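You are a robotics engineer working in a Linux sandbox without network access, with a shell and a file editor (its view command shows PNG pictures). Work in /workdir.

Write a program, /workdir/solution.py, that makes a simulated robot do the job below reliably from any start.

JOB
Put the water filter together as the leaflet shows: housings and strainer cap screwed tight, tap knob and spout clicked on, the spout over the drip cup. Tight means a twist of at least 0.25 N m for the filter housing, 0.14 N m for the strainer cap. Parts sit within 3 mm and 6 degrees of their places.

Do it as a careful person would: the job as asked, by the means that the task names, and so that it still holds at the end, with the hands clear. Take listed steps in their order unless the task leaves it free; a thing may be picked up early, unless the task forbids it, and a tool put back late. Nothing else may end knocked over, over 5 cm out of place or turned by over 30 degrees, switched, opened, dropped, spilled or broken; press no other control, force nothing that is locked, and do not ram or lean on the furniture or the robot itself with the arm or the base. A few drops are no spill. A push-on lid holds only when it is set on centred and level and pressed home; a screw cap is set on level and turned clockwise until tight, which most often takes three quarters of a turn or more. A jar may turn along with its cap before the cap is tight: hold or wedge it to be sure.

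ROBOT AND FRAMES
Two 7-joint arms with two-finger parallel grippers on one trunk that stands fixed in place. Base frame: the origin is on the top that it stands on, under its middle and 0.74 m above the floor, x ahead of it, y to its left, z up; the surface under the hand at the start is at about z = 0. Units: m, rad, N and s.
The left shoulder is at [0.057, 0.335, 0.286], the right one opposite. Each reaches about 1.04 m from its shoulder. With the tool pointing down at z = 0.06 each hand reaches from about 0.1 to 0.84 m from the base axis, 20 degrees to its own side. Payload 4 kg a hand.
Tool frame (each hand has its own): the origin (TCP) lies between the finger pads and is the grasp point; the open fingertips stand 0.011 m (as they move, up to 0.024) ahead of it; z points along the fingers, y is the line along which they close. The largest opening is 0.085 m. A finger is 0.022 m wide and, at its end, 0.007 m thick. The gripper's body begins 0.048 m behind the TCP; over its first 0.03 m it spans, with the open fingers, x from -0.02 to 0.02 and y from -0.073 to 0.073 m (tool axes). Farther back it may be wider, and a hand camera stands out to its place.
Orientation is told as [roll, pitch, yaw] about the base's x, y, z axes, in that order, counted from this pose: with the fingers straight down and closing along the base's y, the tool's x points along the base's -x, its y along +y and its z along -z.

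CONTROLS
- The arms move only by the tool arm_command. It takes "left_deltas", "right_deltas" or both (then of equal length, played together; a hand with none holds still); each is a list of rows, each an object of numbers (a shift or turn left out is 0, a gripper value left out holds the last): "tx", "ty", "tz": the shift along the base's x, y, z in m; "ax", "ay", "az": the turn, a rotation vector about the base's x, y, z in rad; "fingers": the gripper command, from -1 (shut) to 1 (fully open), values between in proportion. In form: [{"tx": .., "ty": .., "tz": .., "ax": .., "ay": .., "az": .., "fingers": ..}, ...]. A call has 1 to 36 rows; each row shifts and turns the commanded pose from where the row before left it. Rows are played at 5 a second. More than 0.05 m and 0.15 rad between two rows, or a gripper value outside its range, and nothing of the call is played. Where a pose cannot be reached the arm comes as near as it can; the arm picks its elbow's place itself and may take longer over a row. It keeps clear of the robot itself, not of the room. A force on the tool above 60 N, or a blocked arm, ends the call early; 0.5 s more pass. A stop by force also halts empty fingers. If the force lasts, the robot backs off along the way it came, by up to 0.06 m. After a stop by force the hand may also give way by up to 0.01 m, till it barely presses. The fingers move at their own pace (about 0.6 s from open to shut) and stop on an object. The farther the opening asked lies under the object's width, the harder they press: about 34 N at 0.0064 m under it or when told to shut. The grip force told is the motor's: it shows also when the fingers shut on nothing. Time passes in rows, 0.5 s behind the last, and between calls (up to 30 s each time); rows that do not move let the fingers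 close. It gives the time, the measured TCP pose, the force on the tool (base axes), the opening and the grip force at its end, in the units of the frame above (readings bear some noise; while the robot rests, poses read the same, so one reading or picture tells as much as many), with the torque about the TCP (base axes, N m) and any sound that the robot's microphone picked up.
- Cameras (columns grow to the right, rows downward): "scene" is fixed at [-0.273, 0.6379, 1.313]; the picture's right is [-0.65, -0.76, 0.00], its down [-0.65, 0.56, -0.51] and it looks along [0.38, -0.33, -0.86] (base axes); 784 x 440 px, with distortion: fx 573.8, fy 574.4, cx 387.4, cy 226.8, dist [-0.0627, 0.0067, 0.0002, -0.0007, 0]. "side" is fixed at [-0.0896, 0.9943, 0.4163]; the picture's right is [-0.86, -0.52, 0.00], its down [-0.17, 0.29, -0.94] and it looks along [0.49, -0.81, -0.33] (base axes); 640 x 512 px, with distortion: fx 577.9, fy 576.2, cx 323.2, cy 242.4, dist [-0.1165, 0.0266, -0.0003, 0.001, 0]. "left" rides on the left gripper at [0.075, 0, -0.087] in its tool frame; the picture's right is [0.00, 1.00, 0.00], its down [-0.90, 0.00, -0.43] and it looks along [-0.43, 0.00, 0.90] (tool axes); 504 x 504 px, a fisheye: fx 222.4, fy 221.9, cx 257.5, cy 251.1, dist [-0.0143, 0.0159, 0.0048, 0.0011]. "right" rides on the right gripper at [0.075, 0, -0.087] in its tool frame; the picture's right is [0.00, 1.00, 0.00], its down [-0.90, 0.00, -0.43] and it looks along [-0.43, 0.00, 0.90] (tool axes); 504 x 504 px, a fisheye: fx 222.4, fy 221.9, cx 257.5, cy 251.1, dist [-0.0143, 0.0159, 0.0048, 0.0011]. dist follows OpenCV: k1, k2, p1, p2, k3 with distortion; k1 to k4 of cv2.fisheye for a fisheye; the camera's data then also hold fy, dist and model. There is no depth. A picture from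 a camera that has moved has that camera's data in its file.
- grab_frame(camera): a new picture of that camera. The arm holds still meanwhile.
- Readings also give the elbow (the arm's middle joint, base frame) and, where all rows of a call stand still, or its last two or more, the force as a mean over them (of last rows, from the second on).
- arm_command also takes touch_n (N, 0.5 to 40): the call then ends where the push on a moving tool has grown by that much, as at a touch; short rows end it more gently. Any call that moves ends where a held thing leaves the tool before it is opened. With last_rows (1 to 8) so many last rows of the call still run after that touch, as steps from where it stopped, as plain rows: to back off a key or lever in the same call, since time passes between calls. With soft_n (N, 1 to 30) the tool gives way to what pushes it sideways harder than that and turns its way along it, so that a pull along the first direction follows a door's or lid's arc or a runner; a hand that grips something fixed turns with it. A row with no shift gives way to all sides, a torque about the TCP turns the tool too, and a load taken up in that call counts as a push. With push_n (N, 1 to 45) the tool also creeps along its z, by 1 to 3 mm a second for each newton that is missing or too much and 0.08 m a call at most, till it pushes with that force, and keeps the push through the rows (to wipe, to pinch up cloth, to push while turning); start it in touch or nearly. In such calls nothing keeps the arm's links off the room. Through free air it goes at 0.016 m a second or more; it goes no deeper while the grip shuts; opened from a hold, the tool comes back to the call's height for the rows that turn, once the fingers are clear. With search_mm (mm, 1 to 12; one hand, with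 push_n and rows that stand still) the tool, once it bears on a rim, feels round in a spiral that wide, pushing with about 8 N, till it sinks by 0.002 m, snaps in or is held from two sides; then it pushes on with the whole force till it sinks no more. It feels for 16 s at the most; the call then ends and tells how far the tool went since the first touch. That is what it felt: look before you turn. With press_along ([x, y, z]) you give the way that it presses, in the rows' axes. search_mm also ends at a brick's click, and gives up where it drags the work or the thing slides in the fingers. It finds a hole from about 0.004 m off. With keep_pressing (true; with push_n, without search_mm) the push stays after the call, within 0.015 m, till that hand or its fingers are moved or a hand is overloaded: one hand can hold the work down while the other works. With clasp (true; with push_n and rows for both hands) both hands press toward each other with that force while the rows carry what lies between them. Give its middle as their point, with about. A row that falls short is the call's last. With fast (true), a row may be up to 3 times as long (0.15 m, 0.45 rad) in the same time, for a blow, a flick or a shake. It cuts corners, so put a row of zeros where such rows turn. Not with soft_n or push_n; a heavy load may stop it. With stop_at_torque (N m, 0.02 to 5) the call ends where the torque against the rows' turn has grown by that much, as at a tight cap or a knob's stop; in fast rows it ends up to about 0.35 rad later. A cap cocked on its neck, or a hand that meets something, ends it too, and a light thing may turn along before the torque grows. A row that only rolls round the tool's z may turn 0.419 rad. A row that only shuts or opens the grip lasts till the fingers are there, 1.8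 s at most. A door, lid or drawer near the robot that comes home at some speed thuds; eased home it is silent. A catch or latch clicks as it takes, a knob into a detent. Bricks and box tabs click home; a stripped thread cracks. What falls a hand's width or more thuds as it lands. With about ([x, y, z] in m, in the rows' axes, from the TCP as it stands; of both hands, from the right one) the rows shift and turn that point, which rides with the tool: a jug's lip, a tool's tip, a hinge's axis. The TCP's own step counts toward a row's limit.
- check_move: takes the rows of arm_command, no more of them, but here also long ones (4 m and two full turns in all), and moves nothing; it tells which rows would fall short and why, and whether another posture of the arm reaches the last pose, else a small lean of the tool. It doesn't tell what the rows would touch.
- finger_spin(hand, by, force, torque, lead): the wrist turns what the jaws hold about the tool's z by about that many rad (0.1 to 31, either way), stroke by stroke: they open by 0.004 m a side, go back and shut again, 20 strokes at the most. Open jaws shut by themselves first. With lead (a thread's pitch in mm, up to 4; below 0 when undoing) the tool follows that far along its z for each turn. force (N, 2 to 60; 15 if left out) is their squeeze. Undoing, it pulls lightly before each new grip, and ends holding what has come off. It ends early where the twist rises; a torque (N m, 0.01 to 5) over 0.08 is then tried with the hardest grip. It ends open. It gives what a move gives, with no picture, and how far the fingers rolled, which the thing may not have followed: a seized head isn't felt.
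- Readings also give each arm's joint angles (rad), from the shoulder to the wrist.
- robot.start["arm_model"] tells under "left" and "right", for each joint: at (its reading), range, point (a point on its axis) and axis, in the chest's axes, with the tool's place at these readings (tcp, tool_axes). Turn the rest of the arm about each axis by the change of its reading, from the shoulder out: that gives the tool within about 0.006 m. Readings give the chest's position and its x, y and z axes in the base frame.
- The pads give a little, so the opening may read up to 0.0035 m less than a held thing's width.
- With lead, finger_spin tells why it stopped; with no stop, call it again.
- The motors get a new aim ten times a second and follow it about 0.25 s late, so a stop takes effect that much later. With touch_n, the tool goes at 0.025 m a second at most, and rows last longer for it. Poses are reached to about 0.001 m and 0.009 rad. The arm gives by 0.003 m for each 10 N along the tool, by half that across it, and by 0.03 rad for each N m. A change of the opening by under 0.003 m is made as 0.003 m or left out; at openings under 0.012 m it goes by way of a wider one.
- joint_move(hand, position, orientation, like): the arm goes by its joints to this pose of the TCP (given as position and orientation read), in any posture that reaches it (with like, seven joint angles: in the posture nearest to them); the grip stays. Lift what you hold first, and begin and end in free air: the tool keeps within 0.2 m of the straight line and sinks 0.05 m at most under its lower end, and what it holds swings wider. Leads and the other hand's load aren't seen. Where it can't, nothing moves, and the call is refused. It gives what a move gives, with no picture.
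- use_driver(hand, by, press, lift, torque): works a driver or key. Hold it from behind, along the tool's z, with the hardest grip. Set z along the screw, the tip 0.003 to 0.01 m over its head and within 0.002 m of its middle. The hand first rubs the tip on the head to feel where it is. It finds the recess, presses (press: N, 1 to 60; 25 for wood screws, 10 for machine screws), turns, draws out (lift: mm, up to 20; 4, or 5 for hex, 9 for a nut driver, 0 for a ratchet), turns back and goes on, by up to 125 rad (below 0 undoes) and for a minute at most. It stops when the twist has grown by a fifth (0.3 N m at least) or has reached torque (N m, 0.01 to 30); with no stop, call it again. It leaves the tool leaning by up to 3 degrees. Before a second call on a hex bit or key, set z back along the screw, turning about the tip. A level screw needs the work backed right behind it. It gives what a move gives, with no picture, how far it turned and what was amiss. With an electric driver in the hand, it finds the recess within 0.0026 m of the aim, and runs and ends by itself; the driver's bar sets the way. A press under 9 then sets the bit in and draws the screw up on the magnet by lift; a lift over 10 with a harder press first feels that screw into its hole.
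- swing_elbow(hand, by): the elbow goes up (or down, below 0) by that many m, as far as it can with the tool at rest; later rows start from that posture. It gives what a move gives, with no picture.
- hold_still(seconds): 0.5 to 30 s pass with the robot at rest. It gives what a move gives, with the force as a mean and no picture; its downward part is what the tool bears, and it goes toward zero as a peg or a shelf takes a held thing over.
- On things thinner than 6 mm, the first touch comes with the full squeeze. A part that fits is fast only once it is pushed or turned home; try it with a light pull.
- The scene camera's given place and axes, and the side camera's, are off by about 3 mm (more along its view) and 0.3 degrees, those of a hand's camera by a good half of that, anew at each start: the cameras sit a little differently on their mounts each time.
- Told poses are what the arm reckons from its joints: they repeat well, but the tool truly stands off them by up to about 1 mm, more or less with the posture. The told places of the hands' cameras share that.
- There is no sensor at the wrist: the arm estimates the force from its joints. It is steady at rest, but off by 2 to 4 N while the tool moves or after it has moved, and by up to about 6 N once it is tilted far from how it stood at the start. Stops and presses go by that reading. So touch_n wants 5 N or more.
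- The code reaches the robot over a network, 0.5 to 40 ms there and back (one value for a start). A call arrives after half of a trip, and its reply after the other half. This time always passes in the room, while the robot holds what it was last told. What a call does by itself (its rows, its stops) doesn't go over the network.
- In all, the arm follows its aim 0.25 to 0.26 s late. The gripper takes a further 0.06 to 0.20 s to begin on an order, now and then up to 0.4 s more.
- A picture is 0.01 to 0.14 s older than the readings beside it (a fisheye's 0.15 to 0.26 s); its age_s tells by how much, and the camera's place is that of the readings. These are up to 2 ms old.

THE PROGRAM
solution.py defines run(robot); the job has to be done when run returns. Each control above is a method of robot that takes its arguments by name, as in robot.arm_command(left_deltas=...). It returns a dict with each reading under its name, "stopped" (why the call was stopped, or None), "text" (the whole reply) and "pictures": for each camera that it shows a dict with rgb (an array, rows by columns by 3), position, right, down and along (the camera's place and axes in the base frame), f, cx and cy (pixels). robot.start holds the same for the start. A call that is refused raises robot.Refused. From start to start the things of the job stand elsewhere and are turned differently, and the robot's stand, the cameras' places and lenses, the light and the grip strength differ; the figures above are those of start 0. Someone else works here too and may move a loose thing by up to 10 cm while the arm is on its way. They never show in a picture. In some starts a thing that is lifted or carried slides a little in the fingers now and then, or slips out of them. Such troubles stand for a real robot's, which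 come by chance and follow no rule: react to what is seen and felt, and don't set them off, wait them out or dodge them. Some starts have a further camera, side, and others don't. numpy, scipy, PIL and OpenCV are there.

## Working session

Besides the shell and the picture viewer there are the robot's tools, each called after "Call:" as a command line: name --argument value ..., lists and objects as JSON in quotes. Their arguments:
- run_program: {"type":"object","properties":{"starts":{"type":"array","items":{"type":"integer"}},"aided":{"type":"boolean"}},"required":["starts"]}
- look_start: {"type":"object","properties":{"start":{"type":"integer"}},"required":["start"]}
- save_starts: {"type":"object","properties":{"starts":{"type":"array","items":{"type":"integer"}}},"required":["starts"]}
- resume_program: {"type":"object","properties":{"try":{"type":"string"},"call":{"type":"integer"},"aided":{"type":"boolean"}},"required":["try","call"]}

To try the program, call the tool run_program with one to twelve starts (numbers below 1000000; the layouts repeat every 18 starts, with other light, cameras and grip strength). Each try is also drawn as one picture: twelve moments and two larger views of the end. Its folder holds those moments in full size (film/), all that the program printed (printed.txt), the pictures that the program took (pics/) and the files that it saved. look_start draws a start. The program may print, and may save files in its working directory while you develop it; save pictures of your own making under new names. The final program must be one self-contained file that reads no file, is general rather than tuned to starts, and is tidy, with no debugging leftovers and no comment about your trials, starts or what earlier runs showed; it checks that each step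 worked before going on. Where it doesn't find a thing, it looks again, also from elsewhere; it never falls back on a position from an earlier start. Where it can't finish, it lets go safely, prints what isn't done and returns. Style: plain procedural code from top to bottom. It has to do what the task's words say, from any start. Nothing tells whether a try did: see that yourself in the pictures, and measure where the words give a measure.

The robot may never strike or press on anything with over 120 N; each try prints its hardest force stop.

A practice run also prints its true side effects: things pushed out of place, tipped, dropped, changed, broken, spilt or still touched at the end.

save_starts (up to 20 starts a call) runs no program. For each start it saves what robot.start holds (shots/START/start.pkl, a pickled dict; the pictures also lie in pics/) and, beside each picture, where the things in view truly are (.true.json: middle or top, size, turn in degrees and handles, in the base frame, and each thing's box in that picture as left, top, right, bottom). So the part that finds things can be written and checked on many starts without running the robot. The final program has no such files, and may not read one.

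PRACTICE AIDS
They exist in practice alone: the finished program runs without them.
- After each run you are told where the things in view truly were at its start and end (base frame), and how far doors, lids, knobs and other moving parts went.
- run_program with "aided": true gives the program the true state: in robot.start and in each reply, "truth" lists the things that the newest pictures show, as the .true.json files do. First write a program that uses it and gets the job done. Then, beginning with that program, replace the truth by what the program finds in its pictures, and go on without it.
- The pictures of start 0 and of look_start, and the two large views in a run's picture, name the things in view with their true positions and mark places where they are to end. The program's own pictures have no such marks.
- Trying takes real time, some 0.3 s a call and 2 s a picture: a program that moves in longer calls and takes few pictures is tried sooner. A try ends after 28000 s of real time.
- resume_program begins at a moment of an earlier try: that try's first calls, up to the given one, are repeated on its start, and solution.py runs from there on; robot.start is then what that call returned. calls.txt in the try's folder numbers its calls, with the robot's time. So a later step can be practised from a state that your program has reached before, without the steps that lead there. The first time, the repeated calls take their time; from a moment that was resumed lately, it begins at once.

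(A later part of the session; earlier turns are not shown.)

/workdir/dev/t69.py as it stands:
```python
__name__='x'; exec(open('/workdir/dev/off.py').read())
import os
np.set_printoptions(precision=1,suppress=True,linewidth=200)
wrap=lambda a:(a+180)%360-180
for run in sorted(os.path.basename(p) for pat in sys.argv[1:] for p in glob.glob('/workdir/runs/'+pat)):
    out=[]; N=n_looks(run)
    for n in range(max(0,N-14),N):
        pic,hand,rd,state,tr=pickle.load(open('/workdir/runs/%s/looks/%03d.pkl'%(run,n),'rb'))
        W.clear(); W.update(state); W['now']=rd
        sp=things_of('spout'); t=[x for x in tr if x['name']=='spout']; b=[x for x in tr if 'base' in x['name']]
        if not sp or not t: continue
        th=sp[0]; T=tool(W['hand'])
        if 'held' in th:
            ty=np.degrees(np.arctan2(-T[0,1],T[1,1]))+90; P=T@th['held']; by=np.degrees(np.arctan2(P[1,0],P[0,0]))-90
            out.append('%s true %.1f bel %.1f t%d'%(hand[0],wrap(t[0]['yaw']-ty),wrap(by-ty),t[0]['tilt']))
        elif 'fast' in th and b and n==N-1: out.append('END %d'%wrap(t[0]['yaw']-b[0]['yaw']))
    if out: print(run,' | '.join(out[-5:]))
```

Call:
run_program --starts '[65,66,67,68,69,70,71,72,73,74,75,76]' --aided true

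```text
start 65: the program ran to its end; ended at 223 s after 94 calls; force stops 0; side effects: none; picture: runs/032_start65/film.png
truly, at the start (base frame, m): water filter base middle [0.335, -0.141, 0.029], turned -88.0 degrees; sealing ring middle [0.25, 0.26, 0.015], turned -90.0 degrees; sediment cartridge middle [0.334, 0.237, 0.052], turned 71.0 degrees; sealing ring middle [0.25, 0.172, 0.015], turned -90.0 degrees; carbon cartridge middle [0.538, -0.54, 0.048], turned -123.0 degrees; sealing ring middle [0.25, -0.415, 0.015], turned -90.0 degrees; mineral cartridge middle [0.412, 0.129, 0.052], turned -48.0 degrees; mesh strainer middle [0.442, 0.194, 0.02], turned -121.0 degrees; drip cup middle [0.11, -0.535, 0.012], turned 131.0 degrees; filter housing middle [0.59, 0.192, 0.027], turned 37.0 degrees; filter housing middle [0.423, 0.253, 0.031], turned -98.0 degrees; filter housing middle [0.159, -0.223, 0.027], turned -39.0 degrees; strainer cap middle [0.306, 0.386, 0.015], turned -47.0 degrees; spout middle [0.403, -0.53, 0.071], turned -90.0 degrees; tap knob middle [0.365, -0.473, 0.015], turned -81.0 degrees; water filter leaflet middle [0.601, -0.159, 0.133], turned -89.0 degrees
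truly, at the end (base frame, m): water filter base middle [0.335, -0.141, 0.029], turned -88.0 degrees; sealing ring middle [0.25, 0.26, 0.015], turned -90.0 degrees; sediment cartridge middle [0.334, 0.237, 0.052], turned 71.0 degrees; sealing ring middle [0.25, 0.172, 0.015], turned -90.0 degrees; carbon cartridge middle [0.538, -0.54, 0.048], turned -123.0 degrees; sealing ring middle [0.25, -0.415, 0.015], turned -90.0 degrees; mineral cartridge middle [0.412, 0.129, 0.052], turned -48.0 degrees; mesh strainer middle [0.442, 0.194, 0.02], turned -121.0 degrees; drip cup middle [0.11, -0.535, 0.012], turned 131.0 degrees; filter housing middle [0.59, 0.192, 0.027], turned 37.0 degrees; filter housing middle [0.423, 0.253, 0.031], turned -98.0 degrees; filter housing middle [0.159, -0.223, 0.027], turned -39.0 degrees; strainer cap middle [0.306, 0.386, 0.015], turned -47.0 degrees; spout middle [0.344, -0.27, 0.104], turned -89.0 degrees; tap knob middle [0.365, -0.473, 0.015], turned -81.0 degrees
The water filter is put together.
sim 223 s, cpu 35 s, 176 MB, 94 calls

start 66: the program ran to its end; ended at 207 s after 92 calls; force stops 0; side effects: none; picture: runs/032_start66/film.png
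truly, at the start (base frame, m): water filter base middle [0.342, -0.14, 0.029], turned -90.0 degrees; sealing ring middle [0.25, 0.26, 0.015], turned -90.0 degrees; sediment cartridge middle [0.321, 0.172, 0.052], turned -88.0 degrees; sealing ring middle [0.25, 0.172, 0.015], turned -90.0 degrees; carbon cartridge middle [0.457, -0.299, 0.048], turned -178.0 degrees; sealing ring middle [0.214, -0.469, 0.015], turned -80.0 degrees; mineral cartridge middle [0.426, 0.112, 0.052], turned -31.0 degrees; mesh strainer middle [0.087, 0.104, 0.016], turned 129.0 degrees; drip cup middle [0.404, -0.435, 0.016], turned 22.0 degrees; filter housing middle [0.562, 0.169, 0.027], turned 74.0 degrees; filter housing middle [0.166, -0.057, 0.027], turned 143.0 degrees; filter housing middle [0.173, -0.298, 0.027], turned 81.0 degrees; strainer cap middle [0.115, 0.045, 0.015], turned -132.0 degrees; spout middle [0.385, -0.554, 0.071], turned -80.0 degrees; tap knob middle [0.354, -0.514, 0.015], turned 115.0 degrees; water filter leaflet middle [0.592, -0.14, 0.133], turned -90.0 degrees
truly, at the end (base frame, m): water filter base middle [0.342, -0.14, 0.029], turned -90.0 degrees; sealing ring middle [0.25, 0.26, 0.015], turned -90.0 degrees; sediment cartridge middle [0.321, 0.172, 0.052], turned -88.0 degrees; sealing ring middle [0.25, 0.172, 0.015], turned -90.0 degrees; carbon cartridge middle [0.457, -0.299, 0.048], turned -178.0 degrees; sealing ring middle [0.214, -0.469, 0.015], turned -80.0 degrees; mineral cartridge middle [0.426, 0.112, 0.052], turned -31.0 degrees; mesh strainer middle [0.087, 0.104, 0.016], turned 129.0 degrees; drip cup middle [0.404, -0.435, 0.016], turned 22.0 degrees; filter housing middle [0.562, 0.169, 0.027], turned 74.0 degrees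; filter housing middle [0.166, -0.057, 0.027], turned 143.0 degrees; filter housing middle [0.173, -0.298, 0.027], turned 81.0 degrees; strainer cap middle [0.115, 0.045, 0.015], turned -132.0 degrees; spout middle [0.347, -0.27, 0.104], turned -90.0 degrees; tap knob middle [0.353, -0.514, 0.015], turned 115.0 degrees
The water filter is put together.
sim 207 s, cpu 34 s, 177 MB, 92 calls

start 67: the program ran to its end; ended at 207 s after 91 calls; force stops 0; side effects: none; picture: runs/032_start67/film.png
truly, at the start (base frame, m): water filter base middle [0.342, -0.174, 0.029], turned -91.0 degrees; sealing ring middle [0.22, 0.201, 0.015], turned -92.0 degrees; sediment cartridge middle [0.294, 0.094, 0.052], turned 7.0 degrees; sealing ring middle [0.218, 0.113, 0.015], turned -92.0 degrees; carbon cartridge middle [0.226, -0.584, 0.052], turned -151.0 degrees; sealing ring middle [0.25, -0.465, 0.015], turned -90.0 degrees; mineral cartridge middle [0.411, 0.145, 0.052], turned -172.0 degrees; mesh strainer middle [0.249, 0.035, 0.02], turned 19.0 degrees; drip cup middle [0.598, -0.448, 0.012], turned 55.0 degrees; filter housing middle [0.451, 0.291, 0.027], turned -11.0 degrees; filter housing middle [0.139, -0.115, 0.027], turned -4.0 degrees; filter housing middle [0.388, -0.687, 0.027], turned 164.0 degrees; strainer cap middle [0.516, 0.143, 0.015], turned 35.0 degrees; spout middle [0.403, -0.58, 0.071], turned -90.0 degrees; tap knob middle [0.285, -0.521, 0.015], turned 1.0 degrees; water filter leaflet middle [0.606, -0.186, 0.133], turned -90.0 degrees
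truly, at the end (base frame, m): water filter base middle [0.342, -0.174, 0.029], turned -91.0 degrees; sealing ring middle [0.22, 0.201, 0.015], turned -92.0 degrees; sediment cartridge middle [0.294, 0.094, 0.052], turned 7.0 degrees; sealing ring middle [0.218, 0.113, 0.015], turned -92.0 degrees; carbon cartridge middle [0.225, -0.584, 0.052], turned -151.0 degrees; sealing ring middle [0.25, -0.465, 0.015], turned -90.0 degrees; mineral cartridge middle [0.411, 0.145, 0.052], turned -172.0 degrees; mesh strainer middle [0.249, 0.035, 0.02], turned 19.0 degrees; drip cup middle [0.598, -0.448, 0.012], turned 55.0 degrees; filter housing middle [0.451, 0.291, 0.027], turned -11.0 degrees; filter housing middle [0.139, -0.115, 0.027], turned -4.0 degrees; filter housing middle [0.388, -0.687, 0.027], turned 164.0 degrees; strainer cap middle [0.516, 0.143, 0.015], turned 35.0 degrees; spout middle [0.345, -0.305, 0.104], turned -90.0 degrees; tap knob middle [0.284, -0.521, 0.015], turned 1.0 degrees
The water filter is put together.
sim 207 s, cpu 34 s, 180 MB, 91 calls

start 68: the program ran to its end; ended at 203 s after 93 calls; force stops 0; side effects: none; picture: runs/032_start68/film.png
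truly, at the start (base frame, m): water filter base middle [0.268, -0.213, 0.029], turned 74.0 degrees; sealing ring middle [0.193, 0.196, 0.015], turned -98.0 degrees; sediment cartridge middle [0.274, 0.109, 0.052], turned -98.0 degrees; sealing ring middle [0.181, 0.109, 0.015], turned -98.0 degrees; carbon cartridge middle [0.078, -0.439, 0.048], turned -49.0 degrees; sealing ring middle [0.23, -0.497, 0.015], turned -93.0 degrees; mineral cartridge middle [0.325, 0.342, 0.048], turned 110.0 degrees; mesh strainer middle [0.236, 0.023, 0.02], turned -131.0 degrees; drip cup middle [0.268, -0.62, 0.016], turned -118.0 degrees; filter housing middle [0.534, 0.135, 0.027], turned 60.0 degrees; filter housing middle [0.366, 0.116, 0.031], turned -129.0 degrees; filter housing middle [0.382, -0.558, 0.031], turned -168.0 degrees; strainer cap middle [0.372, 0.012, 0.019], turned -143.0 degrees; spout middle [0.375, -0.621, 0.071], turned -93.0 degrees; tap knob middle [0.328, -0.539, 0.015], turned -27.0 degrees; water filter leaflet middle [0.548, -0.21, 0.133], turned -88.0 degrees
truly, at the end (base frame, m): water filter base middle [0.268, -0.213, 0.029], turned 74.0 degrees; sealing ring middle [0.193, 0.196, 0.015], turned -98.0 degrees; sediment cartridge middle [0.274, 0.109, 0.052], turned -98.0 degrees; sealing ring middle [0.181, 0.109, 0.015], turned -98.0 degrees; carbon cartridge middle [0.078, -0.439, 0.048], turned -49.0 degrees; sealing ring middle [0.23, -0.497, 0.015], turned -94.0 degrees; mineral cartridge middle [0.325, 0.342, 0.048], turned 110.0 degrees; mesh strainer middle [0.236, 0.023, 0.02], turned -131.0 degrees; drip cup middle [0.268, -0.621, 0.016], turned -118.0 degrees; filter housing middle [0.534, 0.135, 0.027], turned 60.0 degrees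; filter housing middle [0.366, 0.116, 0.031], turned -129.0 degrees; filter housing middle [0.381, -0.559, 0.031], turned -168.0 degrees; strainer cap middle [0.372, 0.012, 0.019], turned -143.0 degrees; spout middle [0.3, -0.088, 0.104], turned 73.0 degrees; tap knob middle [0.328, -0.539, 0.015], turned -27.0 degrees
The water filter is put together.
sim 203 s, cpu 34 s, 174 MB, 93 calls

start 69: the program ran to its end; ended at 211 s after 94 calls; force stops 0; side effects: none; picture: runs/032_start69/film.png
truly, at the start (base frame, m): water filter base middle [0.302, -0.152, 0.029], turned -56.0 degrees; sealing ring middle [0.25, 0.26, 0.015], turned -90.0 degrees; sediment cartridge middle [0.342, 0.184, 0.052], turned -90.0 degrees; sealing ring middle [0.25, 0.172, 0.015], turned -90.0 degrees; carbon cartridge middle [0.541, -0.389, 0.048], turned -47.0 degrees; sealing ring middle [0.25, -0.415, 0.015], turned -90.0 degrees; mineral cartridge middle [0.525, 0.216, 0.048], turned 50.0 degrees; mesh strainer middle [0.526, 0.124, 0.016], turned -124.0 degrees; drip cup middle [0.132, -0.453, 0.012], turned -137.0 degrees; filter housing middle [0.341, 0.226, 0.03], turned -82.0 degrees; filter housing middle [0.451, 0.125, 0.057], turned 16.0 degrees; filter housing middle [0.432, -0.41, 0.057], turned -90.0 degrees; strainer cap middle [0.063, 0.071, 0.015], turned 144.0 degrees; spout middle [0.403, -0.53, 0.071], turned -90.0 degrees; tap knob middle [0.313, -0.477, 0.015], turned 167.0 degrees; water filter leaflet middle [0.6, -0.126, 0.133], turned -90.0 degrees
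truly, at the end (base frame, m): water filter base middle [0.302, -0.152, 0.029], turned -56.0 degrees; sealing ring middle [0.25, 0.26, 0.015], turned -90.0 degrees; sediment cartridge middle [0.342, 0.184, 0.052], turned -90.0 degrees; sealing ring middle [0.25, 0.172, 0.015], turned -90.0 degrees; carbon cartridge middle [0.541, -0.389, 0.048], turned -47.0 degrees; sealing ring middle [0.25, -0.415, 0.015], turned -90.0 degrees; mineral cartridge middle [0.525, 0.216, 0.048], turned 50.0 degrees; mesh strainer middle [0.526, 0.124, 0.016], turned -124.0 degrees; drip cup middle [0.132, -0.453, 0.012], turned -137.0 degrees; filter housing middle [0.341, 0.226, 0.03], turned -82.0 degrees; filter housing middle [0.451, 0.125, 0.057], turned 16.0 degrees; filter housing middle [0.432, -0.41, 0.057], turned -90.0 degrees; strainer cap middle [0.063, 0.071, 0.015], turned 144.0 degrees; spout middle [0.378, -0.258, 0.104], turned -57.0 degrees; tap knob middle [0.313, -0.477, 0.015], turned 167.0 degrees
The water filter is put together.
sim 211 s, cpu 32 s, 175 MB, 94 calls

start 70: the program ran to its end; ended at 214 s after 93 calls; force stops 0; side effects: none; picture: runs/032_start70/film.png
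truly, at the start (base frame, m): water filter base middle [0.296, -0.166, 0.029], turned -84.0 degrees; sealing ring middle [0.2, 0.21, 0.015], turned -90.0 degrees; sediment cartridge middle [0.292, 0.135, 0.052], turned -90.0 degrees; sealing ring middle [0.2, 0.122, 0.015], turned -90.0 degrees; carbon cartridge middle [0.186, -0.671, 0.048], turned 164.0 degrees; sealing ring middle [0.194, -0.43, 0.015], turned -96.0 degrees; mineral cartridge middle [0.069, 0.212, 0.048], turned 90.0 degrees; mesh strainer middle [0.172, -0.103, 0.016], turned -5.0 degrees; drip cup middle [0.356, -0.67, 0.012], turned -171.0 degrees; filter housing middle [0.42, 0.312, 0.027], turned 159.0 degrees; filter housing middle [0.379, 0.191, 0.031], turned -86.0 degrees; filter housing middle [0.501, -0.497, 0.027], turned 67.0 degrees; strainer cap middle [0.555, 0.184, 0.015], turned 100.0 degrees; spout middle [0.334, -0.56, 0.071], turned -96.0 degrees; tap knob middle [0.262, -0.49, 0.015], turned 177.0 degrees; water filter leaflet middle [0.551, -0.134, 0.133], turned -89.0 degrees
truly, at the end (base frame, m): water filter base middle [0.296, -0.166, 0.029], turned -84.0 degrees; sealing ring middle [0.2, 0.21, 0.015], turned -90.0 degrees; sediment cartridge middle [0.292, 0.135, 0.052], turned -90.0 degrees; sealing ring middle [0.2, 0.122, 0.015], turned -90.0 degrees; carbon cartridge middle [0.186, -0.671, 0.048], turned 164.0 degrees; sealing ring middle [0.194, -0.43, 0.015], turned -96.0 degrees; mineral cartridge middle [0.069, 0.212, 0.048], turned 90.0 degrees; mesh strainer middle [0.172, -0.103, 0.016], turned -5.0 degrees; drip cup middle [0.356, -0.67, 0.012], turned -171.0 degrees; filter housing middle [0.42, 0.312, 0.027], turned 159.0 degrees; filter housing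 middle [0.379, 0.191, 0.031], turned -86.0 degrees; filter housing middle [0.501, -0.497, 0.027], turned 67.0 degrees; strainer cap middle [0.555, 0.184, 0.015], turned 100.0 degrees; spout middle [0.316, -0.294, 0.104], turned -84.0 degrees; tap knob middle [0.262, -0.49, 0.015], turned 177.0 degrees
The water filter is put together.
sim 214 s, cpu 34 s, 171 MB, 93 calls

start 71: the program ran to its end; ended at 202 s after 93 calls; force stops 0; side effects: none; picture: runs/032_start71/film.png
truly, at the start (base frame, m): water filter base middle [0.254, -0.192, 0.029], turned 100.0 degrees; sealing ring middle [0.2, 0.21, 0.015], turned -90.0 degrees; sediment cartridge middle [0.305, 0.105, 0.052], turned 75.0 degrees; sealing ring middle [0.2, 0.122, 0.015], turned -90.0 degrees; carbon cartridge middle [0.05, -0.603, 0.048], turned -119.0 degrees; sealing ring middle [0.2, -0.465, 0.015], turned -90.0 degrees; mineral cartridge middle [0.068, 0.048, 0.048], turned -93.0 degrees; mesh strainer middle [0.059, -0.129, 0.016], turned 74.0 degrees; drip cup middle [0.1, -0.431, 0.012], turned -22.0 degrees; filter housing middle [0.489, 0.161, 0.027], turned -125.0 degrees; filter housing middle [0.374, 0.064, 0.031], turned 179.0 degrees; filter housing middle [0.547, -0.534, 0.027], turned 95.0 degrees; strainer cap middle [0.307, 0.331, 0.015], turned -50.0 degrees; spout middle [0.353, -0.58, 0.071], turned -90.0 degrees; tap knob middle [0.261, -0.551, 0.015], turned -4.0 degrees; water filter leaflet middle [0.542, -0.19, 0.133], turned -90.0 degrees
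truly, at the end (base frame, m): water filter base middle [0.254, -0.192, 0.029], turned 100.0 degrees; sealing ring middle [0.2, 0.21, 0.015], turned -90.0 degrees; sediment cartridge middle [0.305, 0.105, 0.052], turned 75.0 degrees; sealing ring middle [0.2, 0.122, 0.015], turned -90.0 degrees; carbon cartridge middle [0.05, -0.603, 0.048], turned -119.0 degrees; sealing ring middle [0.2, -0.465, 0.015], turned -90.0 degrees; mineral cartridge middle [0.068, 0.048, 0.048], turned -93.0 degrees; mesh strainer middle [0.059, -0.129, 0.016], turned 74.0 degrees; drip cup middle [0.1, -0.431, 0.012], turned -22.0 degrees; filter housing middle [0.489, 0.161, 0.027], turned -125.0 degrees; filter housing middle [0.374, 0.064, 0.031], turned 179.0 degrees; filter housing middle [0.547, -0.534, 0.027], turned 95.0 degrees; strainer cap middle [0.307, 0.331, 0.015], turned -50.0 degrees; spout middle [0.227, -0.064, 0.104], turned 101.0 degrees; tap knob middle [0.261, -0.551, 0.015], turned -4.0 degrees
The water filter is put together.
sim 202 s, cpu 34 s, 175 MB, 93 calls

start 72: the program ran to its end; ended at 215 s after 92 calls; force stops 0; side effects: none; picture: runs/032_start72/film.png
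truly, at the start (base frame, m): water filter base middle [0.334, 0.061, 0.029], turned -79.0 degrees; sealing ring middle [0.25, 0.46, 0.015], turned -90.0 degrees; sediment cartridge middle [0.382, 0.346, 0.052], turned -55.0 degrees; sealing ring middle [0.25, 0.372, 0.015], turned -90.0 degrees; carbon cartridge middle [0.413, -0.25, 0.052], turned 2.0 degrees; sealing ring middle [0.228, -0.208, 0.015], turned -85.0 degrees; mineral cartridge middle [0.4, 0.455, 0.052], turned -56.0 degrees; mesh strainer middle [0.392, 0.526, 0.016], turned -93.0 degrees; drip cup middle [0.55, -0.222, 0.012], turned 90.0 degrees; filter housing middle [0.586, 0.382, 0.027], turned -34.0 degrees; filter housing middle [0.138, 0.477, 0.027], turned -111.0 degrees; filter housing middle [0.383, -0.453, 0.027], turned -33.0 degrees; strainer cap middle [0.179, 0.16, 0.015], turned 72.0 degrees; spout middle [0.389, -0.31, 0.071], turned -85.0 degrees; tap knob middle [0.366, -0.262, 0.015], turned 9.0 degrees; water filter leaflet middle [0.603, 0.064, 0.133], turned -89.0 degrees
truly, at the end (base frame, m): water filter base middle [0.334, 0.061, 0.029], turned -79.0 degrees; sealing ring middle [0.25, 0.46, 0.015], turned -90.0 degrees; sediment cartridge middle [0.382, 0.346, 0.052], turned -55.0 degrees; sealing ring middle [0.25, 0.372, 0.015], turned -90.0 degrees; carbon cartridge middle [0.413, -0.251, 0.052], turned 2.0 degrees; sealing ring middle [0.228, -0.208, 0.015], turned -85.0 degrees; mineral cartridge middle [0.4, 0.455, 0.052], turned -56.0 degrees; mesh strainer middle [0.392, 0.526, 0.016], turned -93.0 degrees; drip cup middle [0.55, -0.222, 0.012], turned 90.0 degrees; filter housing middle [0.586, 0.382, 0.027], turned -34.0 degrees; filter housing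 middle [0.138, 0.477, 0.027], turned -111.0 degrees; filter housing middle [0.383, -0.453, 0.027], turned -33.0 degrees; strainer cap middle [0.179, 0.16, 0.015], turned 72.0 degrees; spout middle [0.363, -0.067, 0.104], turned -78.0 degrees; tap knob middle [0.366, -0.263, 0.015], turned 9.0 degrees
The water filter is put together.
sim 215 s, cpu 33 s, 174 MB, 92 calls

start 73: the program ran to its end; ended at 213 s after 92 calls; force stops 0; side effects: none; picture: runs/032_start73/film.png
truly, at the start (base frame, m): water filter base middle [0.35, 0.067, 0.029], turned -92.0 degrees; sealing ring middle [0.248, 0.452, 0.015], turned -93.0 degrees; sediment cartridge middle [0.312, 0.388, 0.052], turned 48.0 degrees; sealing ring middle [0.243, 0.364, 0.015], turned -93.0 degrees; carbon cartridge middle [0.285, -0.382, 0.052], turned 104.0 degrees; sealing ring middle [0.256, -0.239, 0.015], turned -89.0 degrees; mineral cartridge middle [0.19, 0.547, 0.048], turned 38.0 degrees; mesh strainer middle [0.173, 0.455, 0.008], turned -114.0 degrees; drip cup middle [0.176, -0.005, 0.012], turned -17.0 degrees; filter housing middle [0.295, 0.579, 0.027], turned 141.0 degrees; filter housing middle [0.58, 0.353, 0.027], turned 75.0 degrees; filter housing middle [0.153, -0.177, 0.027], turned -89.0 degrees; strainer cap middle [0.176, 0.138, 0.015], turned -67.0 degrees; spout middle [0.411, -0.351, 0.071], turned -89.0 degrees; tap knob middle [0.328, -0.282, 0.015], turned 17.0 degrees; cartridge tray middle [0.336, 0.378, 0.006], turned -93.0 degrees
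truly, at the end (base frame, m): water filter base middle [0.35, 0.067, 0.029], turned -92.0 degrees; sealing ring middle [0.248, 0.452, 0.015], turned -93.0 degrees; sediment cartridge middle [0.312, 0.388, 0.052], turned 48.0 degrees; sealing ring middle [0.243, 0.364, 0.015], turned -93.0 degrees; carbon cartridge middle [0.285, -0.382, 0.052], turned 104.0 degrees; sealing ring middle [0.256, -0.239, 0.015], turned -89.0 degrees; mineral cartridge middle [0.19, 0.547, 0.048], turned 38.0 degrees; mesh strainer middle [0.173, 0.455, 0.008], turned -114.0 degrees; drip cup middle [0.176, -0.005, 0.012], turned -17.0 degrees; filter housing middle [0.295, 0.579, 0.027], turned 141.0 degrees; filter housing middle [0.58, 0.353, 0.027], turned 75.0 degrees; filter housing middle [0.153, -0.177, 0.027], turned -89.0 degrees; strainer cap middle [0.176, 0.138, 0.015], turned -67.0 degrees; spout middle [0.35, -0.063, 0.104], turned -92.0 degrees; tap knob middle [0.328, -0.282, 0.015], turned 17.0 degrees
The water filter is put together.
sim 213 s, cpu 35 s, 176 MB, 92 calls

start 74: the program ran to its end; ended at 215 s after 92 calls; force stops 0; side effects: none; picture: runs/032_start74/film.png
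truly, at the start (base frame, m): water filter base middle [0.342, -0.14, 0.029], turned -90.0 degrees; sealing ring middle [0.25, 0.26, 0.015], turned -90.0 degrees; sediment cartridge middle [0.359, 0.172, 0.052], turned 175.0 degrees; sealing ring middle [0.25, 0.172, 0.015], turned -90.0 degrees; carbon cartridge middle [0.261, -0.502, 0.052], turned 32.0 degrees; sealing ring middle [0.25, -0.415, 0.015], turned -90.0 degrees; mineral cartridge middle [0.314, 0.349, 0.048], turned 74.0 degrees; mesh strainer middle [0.326, 0.118, 0.02], turned 24.0 degrees; drip cup middle [0.159, -0.601, 0.012], turned -8.0 degrees; filter housing middle [0.533, 0.216, 0.027], turned -101.0 degrees; filter housing middle [0.199, -0.027, 0.027], turned -103.0 degrees; filter housing middle [0.174, -0.223, 0.027], turned 111.0 degrees; strainer cap middle [0.582, 0.334, 0.015], turned 52.0 degrees; spout middle [0.403, -0.53, 0.071], turned -90.0 degrees; tap knob middle [0.333, -0.411, 0.015], turned -100.0 degrees; water filter leaflet middle [0.604, -0.091, 0.133], turned -91.0 degrees
truly, at the end (base frame, m): water filter base middle [0.342, -0.14, 0.029], turned -90.0 degrees; sealing ring middle [0.25, 0.26, 0.015], turned -90.0 degrees; sediment cartridge middle [0.359, 0.172, 0.052], turned 175.0 degrees; sealing ring middle [0.25, 0.172, 0.015], turned -90.0 degrees; carbon cartridge middle [0.261, -0.502, 0.052], turned 32.0 degrees; sealing ring middle [0.25, -0.415, 0.015], turned -90.0 degrees; mineral cartridge middle [0.314, 0.349, 0.048], turned 74.0 degrees; mesh strainer middle [0.326, 0.118, 0.02], turned 24.0 degrees; drip cup middle [0.159, -0.601, 0.012], turned -8.0 degrees; filter housing middle [0.533, 0.216, 0.027], turned -101.0 degrees; filter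 housing middle [0.199, -0.027, 0.027], turned -103.0 degrees; filter housing middle [0.174, -0.223, 0.027], turned 111.0 degrees; strainer cap middle [0.582, 0.334, 0.015], turned 52.0 degrees; spout middle [0.346, -0.271, 0.104], turned -89.0 degrees; tap knob middle [0.333, -0.411, 0.015], turned -100.0 degrees
The water filter is put together.
sim 215 s, cpu 34 s, 177 MB, 92 calls

start 75: the program ran to its end; ended at 209 s after 92 calls; force stops 0; side effects: none; picture: runs/032_start75/film.png
truly, at the start (base frame, m): water filter base middle [0.343, -0.148, 0.029], turned -87.0 degrees; sealing ring middle [0.242, 0.25, 0.015], turned -88.0 degrees; sediment cartridge middle [0.343, 0.197, 0.052], turned -175.0 degrees; sealing ring middle [0.245, 0.162, 0.015], turned -88.0 degrees; carbon cartridge middle [0.202, -0.227, 0.048], turned -155.0 degrees; sealing ring middle [0.25, -0.415, 0.015], turned -90.0 degrees; mineral cartridge middle [0.174, -0.119, 0.048], turned -4.0 degrees; mesh strainer middle [0.454, 0.096, 0.02], turned -42.0 degrees; drip cup middle [0.299, -0.541, 0.016], turned -115.0 degrees; filter housing middle [0.211, 0.367, 0.027], turned -34.0 degrees; filter housing middle [0.384, 0.37, 0.027], turned -1.0 degrees; filter housing middle [0.31, -0.665, 0.027], turned -14.0 degrees; strainer cap middle [0.406, 0.257, 0.019], turned -25.0 degrees; spout middle [0.403, -0.53, 0.071], turned -90.0 degrees; tap knob middle [0.371, -0.467, 0.015], turned 4.0 degrees; water filter leaflet middle [0.604, -0.087, 0.133], turned -89.0 degrees
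truly, at the end (base frame, m): water filter base middle [0.343, -0.148, 0.029], turned -87.0 degrees; sealing ring middle [0.242, 0.25, 0.015], turned -88.0 degrees; sediment cartridge middle [0.343, 0.197, 0.052], turned -175.0 degrees; sealing ring middle [0.245, 0.162, 0.015], turned -88.0 degrees; carbon cartridge middle [0.202, -0.227, 0.048], turned -155.0 degrees; sealing ring middle [0.25, -0.415, 0.015], turned -90.0 degrees; mineral cartridge middle [0.174, -0.119, 0.048], turned -4.0 degrees; mesh strainer middle [0.454, 0.096, 0.02], turned -42.0 degrees; drip cup middle [0.299, -0.541, 0.016], turned -115.0 degrees; filter housing middle [0.211, 0.367, 0.027], turned -34.0 degrees; filter housing middle [0.384, 0.37, 0.027], turned -1.0 degrees; filter housing middle [0.31, -0.665, 0.027], turned -14.0 degrees; strainer cap middle [0.406, 0.257, 0.019], turned -25.0 degrees; spout middle [0.355, -0.278, 0.104], turned -87.0 degrees; tap knob middle [0.371, -0.467, 0.015], turned 4.0 degrees
The water filter is put together.
sim 210 s, cpu 35 s, 173 MB, 92 calls

start 76: the program ran to its end; ended at 207 s after 92 calls; force stops 0; side effects: none; picture: runs/032_start76/film.png
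truly, at the start (base frame, m): water filter base middle [0.287, -0.172, 0.029], turned -88.0 degrees; sealing ring middle [0.193, 0.249, 0.015], turned -91.0 degrees; sediment cartridge middle [0.284, 0.172, 0.052], turned -91.0 degrees; sealing ring middle [0.191, 0.161, 0.015], turned -91.0 degrees; carbon cartridge middle [0.213, -0.635, 0.052], turned 150.0 degrees; sealing ring middle [0.175, -0.502, 0.015], turned -87.0 degrees; mineral cartridge middle [0.108, -0.032, 0.048], turned 41.0 degrees; mesh strainer middle [0.521, 0.227, 0.016], turned 33.0 degrees; drip cup middle [0.557, -0.558, 0.012], turned 136.0 degrees; filter housing middle [0.282, 0.347, 0.027], turned 170.0 degrees; filter housing middle [0.323, 0.256, 0.031], turned 153.0 degrees; filter housing middle [0.357, -0.541, 0.031], turned -171.0 degrees; strainer cap middle [0.162, -0.123, 0.015], turned 49.0 degrees; spout middle [0.334, -0.608, 0.071], turned -87.0 degrees; tap knob middle [0.263, -0.508, 0.015], turned -161.0 degrees; water filter leaflet middle [0.516, -0.204, 0.133], turned -89.0 degrees
truly, at the end (base frame, m): water filter base middle [0.287, -0.172, 0.029], turned -88.0 degrees; sealing ring middle [0.193, 0.249, 0.015], turned -91.0 degrees; sediment cartridge middle [0.284, 0.172, 0.052], turned -91.0 degrees; sealing ring middle [0.191, 0.161, 0.015], turned -91.0 degrees; carbon cartridge middle [0.212, -0.635, 0.052], turned 150.0 degrees; sealing ring middle [0.175, -0.502, 0.015], turned -87.0 degrees; mineral cartridge middle [0.108, -0.032, 0.048], turned 41.0 degrees; mesh strainer middle [0.521, 0.227, 0.016], turned 33.0 degrees; drip cup middle [0.557, -0.558, 0.012], turned 136.0 degrees; filter housing middle [0.282, 0.347, 0.027], turned 170.0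 degrees; filter housing middle [0.323, 0.256, 0.031], turned 153.0 degrees; filter housing middle [0.357, -0.54, 0.031], turned -171.0 degrees; strainer cap middle [0.162, -0.123, 0.015], turned 49.0 degrees; spout middle [0.295, -0.301, 0.104], turned -88.0 degrees; tap knob middle [0.262, -0.508, 0.015], turned -161.0 degrees
The water filter is put together.
sim 207 s, cpu 33 s, 177 MB, 92 calls
```

```bash
cd /workdir && python dev/t69.py '032_*' 2>&1 | cut -c1-220; cp -r src /tmp/src_032
```

```text
032_start65 r true -1.6 bel 0.4 t1 | l true -1.6 bel 0.4 t1 | r true -1.6 bel 0.4 t1 | r true -2.1 bel 0.4 t2 | END -1
032_start66 r true -0.9 bel 0.2 t1 | l true -0.8 bel 0.2 t1 | r true -0.8 bel 0.2 t1 | r true -0.8 bel 0.2 t1 | END 0
032_start67 r true 1.5 bel 0.5 t1 | l true 1.5 bel 0.5 t1 | r true 1.5 bel 0.5 t1 | r true 1.5 bel 0.5 t1 | END 1
032_start68 r true -0.6 bel 0.1 t1 | l true -0.6 bel 0.1 t1 | r true -0.6 bel 0.1 t1 | r true -0.8 bel 0.1 t0 | END -1
032_start69 r true -0.7 bel 0.0 t0 | l true -0.7 bel 0.0 t0 | r true -0.7 bel 0.0 t0 | r true -0.2 bel -0.0 t0 | END -1
032_start70 r true 0.5 bel 0.2 t2 | l true 0.5 bel 0.2 t2 | r true 0.5 bel 0.2 t2 | r true 1.0 bel 0.2 t2 | END 0
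032_start71 r true 1.2 bel 0.2 t1 | l true 1.2 bel 0.2 t1 | r true 1.2 bel 0.2 t1 | r true 1.2 bel 0.2 t1 | END 1
032_start72 r true 1.6 bel 0.1 t0 | l true 1.6 bel 0.1 t0 | r true 1.6 bel 0.1 t0 | r true 1.5 bel 0.0 t1 | END 1
032_start73 r true -0.3 bel 0.0 t0 | l true -0.3 bel 0.0 t0 | r true -0.3 bel 0.0 t0 | r true 0.1 bel -0.0 t0 | END 0
032_start74 r true -0.1 bel -0.0 t1 | l true -0.1 bel -0.0 t1 | r true -0.1 bel -0.0 t1 | r true -0.1 bel -0.0 t0 | END 1
032_start75 r true -0.6 bel 0.3 t1 | l true -0.6 bel 0.3 t1 | r true -0.6 bel 0.3 t1 | r true -0.8 bel 0.2 t1 | END 0
032_start76 r true -0.7 bel 0.1 t2 | l true -0.7 bel 0.1 t2 | r true -0.7 bel 0.1 t2 | r true 0.1 bel 0.1 t1 | END 0
```

```bash
cd /workdir && cat src/a_core.py src/b_things.py
```

```text
"""Puts the water filter together, step by step as on its leaflet.

Both hand cameras survey the table. Every thing is found by fitting its outline to the pictures,
and is looked at again just before it is gripped, while it is held and after it is let go.
"""
import itertools

import cv2
import numpy as np
from scipy.spatial.transform import Rotation

X, Y, Z = np.eye(3)
HANDS = ('left', 'right')
DOWN = np.diag([-1., 1., -1.])
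FLIP = np.diag([1., -1., -1., 1.])
OPEN = .0853

# What is known of the robot and the room; run() fills it.
W = {}


# ---------------------------------------------------------------- geometry

def unit(v):
    return v / (np.linalg.norm(v, axis=-1, keepdims=True) + 1e-12)


def spin(axis, angle):
    """Rotation matrices about one axis, for any array of angles."""
    cross = np.cross(np.eye(3), axis)
    angle = np.asarray(angle, float)[..., None, None]
    return np.eye(3) + np.sin(angle) * cross + (1 - np.cos(angle)) * (cross @ cross)


def turn(vector):
    return Rotation.from_rotvec(vector).as_matrix()


def turn_between(a, b):
    return Rotation.from_matrix(b @ a.T).as_rotvec()


def circle(n):
    return np.arange(n) * 2 * np.pi / n


def pose(p=(0, 0, 0), R=np.eye(3)):
    """4 x 4 poses from positions and rotations, which may be stacked."""
    p = np.asarray(p, float)
    T = np.zeros(np.broadcast_shapes(p.shape[:-1], R.shape[:-2]) + (4, 4))
    T[..., :3, :3], T[..., :3, 3], T[..., 3, 3] = R, p, 1
    return T


def carry(T, points):
    """Points given in the frame T, in the frame that T is given in."""
    return np.asarray(points, float) @ np.swapaxes(T[..., :3, :3], -1, -2) + T[..., None, :3, 3]


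def shifted(T, shift):
    moved = T.copy()
    moved[..., :3, 3] += shift
    return moved


def raised(T, height):
    return shifted(T, np.multiply.outer(height, Z))


def backed(T, distance):
    """Tool poses drawn back along the fingers."""
    return shifted(T, -T[..., :3, 2] * np.asarray(distance)[..., None])


def apart(a, b):
    return np.linalg.norm(a[..., :3, 3] - b[..., :3, 3], axis=-1)


def box(centre, half, R=np.eye(3)):
    return pose(centre, R), np.array(half, float)


def rod(a, b, radius):
    a, b = np.array(a, float), np.array(b, float)
    axis = unit(b - a)
    side = unit(np.cross(axis, (.3, .5, .7)))
    frame = pose((a + b) / 2, np.c_[side, np.cross(axis, side), axis])
    return frame, np.array([radius, np.linalg.norm(b - a) / 2])


def post(x, y, low, high, radius):
    return rod((x, y, low), (x, y, high), radius)


def gap(points, solids, far=.12):
    """Distance from each point to the nearest box or rod, negative inside; capped at far."""
    flat = points.reshape(-1, 3).astype(np.float32)
    nearest = np.full(len(flat), far, np.float32)
    for T, half in solids:
        extent = np.abs(T[:3, :3]) @ half[[0, -2, -1]] + far
        near = np.flatnonzero(np.abs(flat[:, 1] - T[1, 3]) < extent[1])
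        near = near[(np.abs(flat[near, 0] - T[0, 3]) < extent[0]) & (flat[near, 2] - T[2, 3] < extent[2])]
        local = np.abs(T[:3, :3].T @ (flat[near] - T[:3, 3]).T)
        if len(half) == 2:
            local = np.stack([np.hypot(local[0], local[1]), local[2]])
        out = local - half[:, None]
        distance = np.sqrt((np.maximum(out, 0) ** 2).sum(0)) + np.minimum(out.max(0), 0)
        nearest[near] = np.minimum(nearest[near], distance)
    return nearest.reshape(points.shape[:-1])


# ---------------------------------------------------------------- the robot's build

UPPER_ARM, FOREARM, WRIST, CAMERA = .4208, .3143, .3095, (.075, 0, -.087)
TRUNK = [post(0, 0, 0, .09, .05), box((-.022, 0, .101), (.099, .032, .013)),
         rod((0, 0, .11), (-.19, 0, .84), .019), post(.06, .33, 0, .34, .05), post(.06, -.33, 0, .34, .05)]


def load_arms(start):
    chest = np.array(start['chest position'])
    W['arm'] = {}
    for hand, side in zip(HANDS, (1, -1)):
        model = start['arm_model'][hand]
        axes = Rotation.from_matrix(np.array(model['tool_axes']).T).as_matrix()
        W['arm'][hand] = dict(at=np.array(model['at']), range=np.array(model['range']),
                              point=chest + model['point'], axis=unit(np.array(model['axis'])),
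                              tool=pose(chest + model['tcp'], axes), side=side,
                              shoulder=chest + (.06, .33 * side, 0),
                              sign=np.array([-side, 1, side, 1, side, 1, side]))


def forward(hand, q):
    """The tool's pose and the elbow's place for stacked joint angles."""
    arm = W['arm'][hand]
    T = np.eye(4)
    for i, (point, axis) in enumerate(zip(arm['point'], arm['axis'])):
        R = spin(axis, q[..., i] - arm['at'][i])
        T = T @ pose(point - R @ point, R)
        if i == 3:
            elbow = carry(T, [point])[..., 0, :]
    return T @ arm['tool'], elbow


def inverse(hand, T):
    """Joint angles with the elbow up, and how far they keep from their limits (below 0: out of reach)."""
    arm = W['arm'][hand]
    R, aim = T[..., :3, :3], T[..., :3, 3]
    for _ in range(3):
        d = aim - WRIST * R[..., 2] - arm['shoulder']
        bend = np.arccos(np.clip(((d * d).sum(-1) - UPPER_ARM ** 2 - FOREARM ** 2) / (2 * UPPER_ARM * FOREARM), -1, 1))
        pan = np.arctan2(d[..., 1], d[..., 0])
        lean = (np.arctan2(np.hypot(d[..., 0], d[..., 1]), d[..., 2])
                - np.arctan2(FOREARM * np.sin(bend), UPPER_ARM + FOREARM * np.cos(bend)))
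        rest = np.swapaxes(spin(Z, pan) @ spin(Y, lean + bend), -1, -2) @ R @ np.diag([-1., -1., 1.])
        flip = np.where(rest[..., 0, 2] < 0, -1, 1)
        q = arm['sign'] * np.stack([pan, lean, 0 * pan, bend,
                                    np.arctan2(flip * rest[..., 1, 2], flip * rest[..., 0, 2]),
                                    flip * np.arccos(np.clip(rest[..., 2, 2], -1, 1)),
                                    np.arctan2(flip * rest[..., 2, 1], -flip * rest[..., 2, 0])], -1)
        miss = T[..., :3, 3] - forward(hand, q)[0][..., :3, 3]
        aim = aim + miss
    slack = np.minimum(q - arm['range'][:, 0], arm['range'][:, 1] - q).min(-1)
    return q, np.minimum(slack, bend - .35) - (np.linalg.norm(miss, axis=-1) > .003)


def tip(width):
    """How far the fingertips stand ahead of the TCP at this opening."""
    return .024 - .057 * (.995 - np.sqrt(1 - (width / .114 - .1) ** 2))


def finger_balls(width):
    """Balls (x, y, z, radius in the tool frame) that cover the two finger pads."""
    y, z = width / 2, tip(width)
    balls = [(x, y + out, z, 0) for x in (-.011, .011) for out in (0, .007)]
    balls += [(x, y + .0035, z - .0035, .0035) for x in (-.0075, 0, .0075)]
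    balls += [(x, y + r, z - back, r) for x in (-.0065, .0065) for back, r in ((.011, .005), (.02, .0055), (.029, .0065))]
    return np.array(balls + [(a, -b, c, r) for a, b, c, r in balls])


def hand_balls(width):
    """Balls that cover the finger links, the gripper's body, the camera and the wrist."""
    y, z, wide = width / 2, tip(width), width / OPEN
    knuckle, crank = np.array([y + .017, z - .051]), np.array([.053 + .006 * wide, -.064 - .024 * wide])
    balls = [(x, *place, .0145) for x in (-.004, .004) for place in (knuckle, (knuckle + crank) / 2, crank)]
    balls += [(0, y + .008, z - .041, .011), (0, .022, -.068, .021), (0, .03, -.092, .024),
              (-.05, .009, -.094, .015), (-.05, .009, -.11, .015), (.055, .026, -.152, .022), (.079, .006, -.1, .023)]
    balls += [(a, -b, c, r) for a, b, c, r in balls]
    balls += [(0, 0, -.068, .021), (.05, 0, -.125, .022), (0, 0, -.122, .042)]
    return np.array(balls + [(0, 0, back, .048) for back in (-.16, -.195, -.23, -.27, -.31)])


def robot_balls(hand, q, balls):
    """Centres and radii of the given tool-frame balls and of balls along the arm, for stacked joint angles."""
    T, elbow = forward(hand, q)
    wrist = T[..., :3, 3] - WRIST * T[..., :3, 2]
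    links = [end[..., None, :] + np.linspace(first, 1, 6)[:, None] * (elbow - end)[..., None, :]
             for end, first in ((W['arm'][hand]['shoulder'], .36), (wrist, .16))]
    return np.concatenate([carry(T, balls[:, :3]), *links], -2), np.r_[balls[:, 3], [.058] * 12]


# ---------------------------------------------------------------- the things

# Weights on the logarithms of red, green and blue: the sum drops by about 1 on leaving that colour.
WHITE, PALE, BLACK, GREY = (0, 0, 2.5), (0, 0, 5), (0, -1.4, 0), (0, -2.5, 0)
RED, TEAL, BLUE, BRASS, GREEN = (1.6, -1.6, 0), (-1.3, .6, .7), (-.6, -1.6, 2.2), (5, 1, -6), (-4, 8, -4)
PAPER, CHROME = (4, 0, 0), (4, -8, 4)


def outline(points, tangent, colour, face=(0, 0, 0), wall=(0, 0, 0), radius=0):
    """Rows of point, tangent, face normal, wall normal, colour and radius.

    A row is an edge in a picture if just one of face and wall is turned to the camera;
    a row with a radius is the side of a tube and always is.
    """
    return np.hstack([np.broadcast_to(np.array(a, float), (len(points), 3)) for a in (points, tangent, face, wall, colour)]
                     + [np.full((len(points), 1), radius)])


def rim(x, y, z, radius, colour, up=1, solid=True, n=28):
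    """A circle with the colour inside it, or outside it if the radius is negative."""
    out = spin(Z, circle(n)) @ X
    return outline((x, y, z) + abs(radius) * out, np.sign(radius) * up * np.cross(Z, out), colour, up * Z, out * solid)


def tube(points, radius, colour):
    tangent = unit(np.gradient(points, axis=0))
    return np.vstack([outline(points, way * tangent, colour, radius=radius) for way in (1, -1)])


def drum(low, high, radius, colour):
    axis = np.linspace((0, 0, low + .003), (0, 0, high - .003), max(2, int((high - low) / .006)))
    rounded = radius - .0003
    return np.vstack([rim(0, 0, high, rounded, colour), rim(0, 0, low, rounded, colour, -1), tube(axis, radius, colour)])


def hoop(z, half, radius, colour):
    """A band around a drum, of which only the near half shows."""
    out, sides = spin(Z, circle(16)) @ X, np.outer(z + np.linspace(-.8, .8, 2 + int(half / .003)) * half, Z)
    return np.vstack([tube(sides, radius, colour)]
                     + [outline((z + up * half) * Z + radius * out, up * np.cross(Z, out), colour, wall=out) for up in (1, -1)])


def panel(x, y, z, half_x, half_y, colour, step, solid=False):
    rows = []
    for out, along in ((X, Y), (Y, -X), (-X, -Y), (-Y, X)):
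        depth, length = np.abs([out, along]) @ (half_x, half_y, 0)
        offsets = np.linspace(-1, 1, max(2, int(2 * length / step)))[:, None] * (length - min(step, length) / 2)
        rows.append(outline((x, y, z) + out * depth + offsets * along, along, colour, Z, out * solid))
    return np.vstack(rows)


def reframe(rows, T):
    return np.hstack([carry(T, rows[:, :3]), (rows[:, 3:12].reshape(-1, 3) @ T[:3, :3].T).reshape(-1, 9), rows[:, 12:]])


def round_part(radius, length, rows, sure, **more):
    """sure: from this match on a picture surely shows it. holds: stretches of its axis to grip, with the width there."""
    half = length / 2
    return dict(dict(radius=radius, half=half, outline=np.vstack(rows), sure=sure, solids=[post(0, 0, -half, half, radius)],
                     holds=[(max(-half, half - .023), half, 2 * radius)], opening=2 * radius + .011), **more)


def cartridge(colour, hole, sure):
    holes = [rim(0, 0, end * .047, .007, hole, end, False, 12) for end in (1, -1)]
    return round_part(.017, .095, [drum(-.047, .047, .0167, colour), *holes], sure, either_way=True)


# Places on the base, in its own frame: x runs along it, and z counts from the table.
DECK = .036
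SOCKETS = [(x, .034) for x in (-.12, -.04, .04)]
NECK, TAP, CUP_RING, SPOUT_SOCKET = (-.12, -.05), (.04, -.05), (.13, -.038), (.13, .042)

# The spout's own frame stands at the foot of its stem, and its outlet lies toward -x.
GOOSENECK = np.array([(0, 0, z) for z in np.arange(.06, .1, .006)]
                     + [(-.03 + .03 * np.cos(a), 0, .101 + .03 * np.sin(a)) for a in np.linspace(0, np.pi / 2, 8)]
                     + [(x, 0, .131) for x in np.arange(-.036, -.062, -.006)]
                     + [(-.065 - .015 * np.sin(a), 0, .116 + .015 * np.cos(a)) for a in np.linspace(0, np.pi / 2, 5)]
                     + [(-.08, 0, z) for z in (.11, .104, .098)])
# A finger that went under the spout's neck would hook it on the way up.
ARCH = box((-.04, 0, .068), (.047, .008, .068))
# How a ring hangs when it has caught on its socket's rim, seen from where it should lie; its high side is toward +x.
HANGING = pose(R=spin(Z, circle(8))) @ pose((-.001, 0, .0105), spin(Y, -.38))
SPOUT_ON_TRAY = pose((.101, -.06, .004), spin(Y, -.035))
BOARD = pose((.0765, 0, .1325), spin(Y, -np.pi / 3))

# A part's own frame stands at its middle, with z up as it is fitted.
KINDS = {
    'ring': round_part(.0275, .005, [tube(spin(Z, circle(32)) @ X * .025, .003, RED)], .5, either_way=True, opening=.015),
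    'sediment cartridge': cartridge(WHITE, BLACK, .55),
    'carbon cartridge': cartridge(BLACK, GREY, .6),
    'mineral cartridge': cartridge(TEAL, BLACK, .45),
    'housing': round_part(.027, .106, [drum(.031, .053, .0272, PALE), drum(-.053, -.035, .0272, PALE),
                                       rim(0, 0, -.053, -.0225, PALE, -1, False)], .64,
                          opaque=[post(0, 0, .034, .05, .03)], mouth=(-1, .0225, .15)),
    'strainer': round_part(.0085, .032, [hoop(z, .0015, .0085, BRASS) for z in (-.013, 0, .013)], .35,
                           either_way=True, holds=[(-.016, .016, .017)], opening=.025,
                           blurred=hoop(0, .0145, .0088, BRASS), mapped=rim(0, 0, -.006, .011, BRASS, solid=False)),
    'cap': round_part(.018, .03, [drum(-.0145, .0147, .0179, BLACK)], .6, mouth=(-1, .0135, .33)),
    'knob': round_part(.016, .022, [drum(-.0105, .011, .0157, BLUE)], .5, mouth=(-1, .0035, .2)),
    'cup': round_part(.024, .024, [rim(0, 0, end * .012, radius, WHITE, end, False) for end, radius in ((1, .024), (1, -.0205), (-1, .024))],
                      .52, mouth=(1, .0205, .13), side=drum(-.012, .012, .024, WHITE)),
    'spout': dict(outline=np.vstack([tube(GOOSENECK, .0047, CHROME), drum(.02, .054, .0105, CHROME)[28:],
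                                     rim(0, 0, .0535, .0108, CHROME, solid=False, n=48)]),
                  side=np.vstack([tube(GOOSENECK, .0047, CHROME), tube(np.outer(np.linspace(.003, .016, 4), Z), .0055, CHROME),
                                   drum(.019, .054, .0105, CHROME)[::2], tube(np.outer(np.linspace(.022, .05, 5), Z), .0105, CHROME)]),
                  radius=.011, half=.068, sure=.4, holds=[(.088, .111, .01), (.02, .052, .022)], opening=.034,
                  solids=[post(0, 0, 0, .056, .0115), post(0, 0, .056, .12, .006), post(-.08, 0, .09, .13, .006),
                          rod((0, 0, .11), (-.02, 0, .131), .007), rod((-.015, 0, .131), (-.08, 0, .131), .006)]),
    'base': dict(outline=np.vstack([panel(0, 0, DECK - .0037, .1667, .0771, PALE, .016, True),
                                    panel(-.04, -.0052, DECK, .0257, .0037, BLACK, .005),
                                    panel(.04, -.0052, DECK, .0257, .0037, TEAL, .005),
                                    *[rim(*place, .0536, .0182, GREY, solid=False, n=20) for place in SOCKETS],
                                    *[rim(*place, .0497, .0046, WHITE, n=12) for place in SOCKETS],
                                    rim(*NECK, .0575, .0092, GREY, solid=False, n=16),
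                                    rim(*CUP_RING, .0388, .028, GREY),
                                    rim(*SPOUT_SOCKET, .052, .0064, BLACK, solid=False, n=16)]),
                 solids=[box((0, 0, DECK / 2), (.1675, .0775, DECK / 2)), *[post(*s, DECK, .054, .022) for s in SOCKETS],
                         post(*NECK, DECK, .058, .014), post(*TAP, DECK, .048, .004), post(*CUP_RING, DECK, .041, .0285),
                         post(*SPOUT_SOCKET, DECK, .053, .011)]),
    'tray': dict(outline=panel(0, 0, .012, .14, .11, GREEN, .016),
                 solids=[box((0, 0, .002), (.14, .11, .002))]
                 + [box((s * .138, 0, .006), (.002, .11, .006)) for s in (1, -1)]
                 + [box((0, s * .108, .006), (.14, .002, .006)) for s in (1, -1)]),
    'rails': dict(solids=[box((0, side * .009, .0085), (.031, .002, .0045)) for side in (1, -1)]),
    'leaflet': dict(outline=reframe(np.vstack([panel(0, 0, 0, .153, .21, PAPER, .025),
                                               panel(-.1075, -.1005, 0, .0345, .0755, GREY, .008)]), BOARD),
                    solids=[(BOARD @ pose((0, 0, -.06)), np.array([.155, .212, .062])), box((.12, 0, .02), (.09, .212, .02))]),
}


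# The leaflet's steps: the part, what it is called, and its pose on the base when it is set on.
STEPS = ([('ring', f'sealing ring {n}', pose((*place, .0385))) for n, place in enumerate(SOCKETS, 1)]
         + [(f'{name} cartridge', f'{name} cartridge', pose((*place, .0835)))
            for name, place in zip(('sediment', 'carbon', 'mineral'), SOCKETS)]
         + [('housing', f'housing {n}', pose((*place, .103))) for n, place in enumerate(SOCKETS, 1)]
         + [('strainer', 'mesh strainer', pose((*NECK, .052))), ('cap', 'strainer cap', pose((*NECK, .064))),
            ('knob', 'tap knob', pose((*TAP, .051))), ('cup', 'drip cup', pose((*CUP_RING, .048))),
            ('spout', 'spout', pose((*SPOUT_SOCKET, .0375), spin(Z, np.pi / 2)))])

# Pitch of each thread and the twist that shows that it is tight; both have the same number of turns.
THREADS, TURNS = {'housing': (.003, .45), 'cap': (.002, .33)}, 3
CLICKS = ('knob', 'spout')
# How far above its seat a part is let go, where the fingers cannot follow it down.
LET_GO = {'ring': .024, 'strainer': .004}
# A part with a shallow seat that stays higher than this has landed on the seat's rim.
SHORT = {'ring': .003, 'housing': .003, 'cup': .003, 'knob': .004, 'cap': .005}


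def solids_of(things, kinds=KINDS):
    return [(thing['pose'] @ T, half) for thing in things if thing['kind'] in kinds
            for T, half in KINDS[thing['kind']]['solids']]
```

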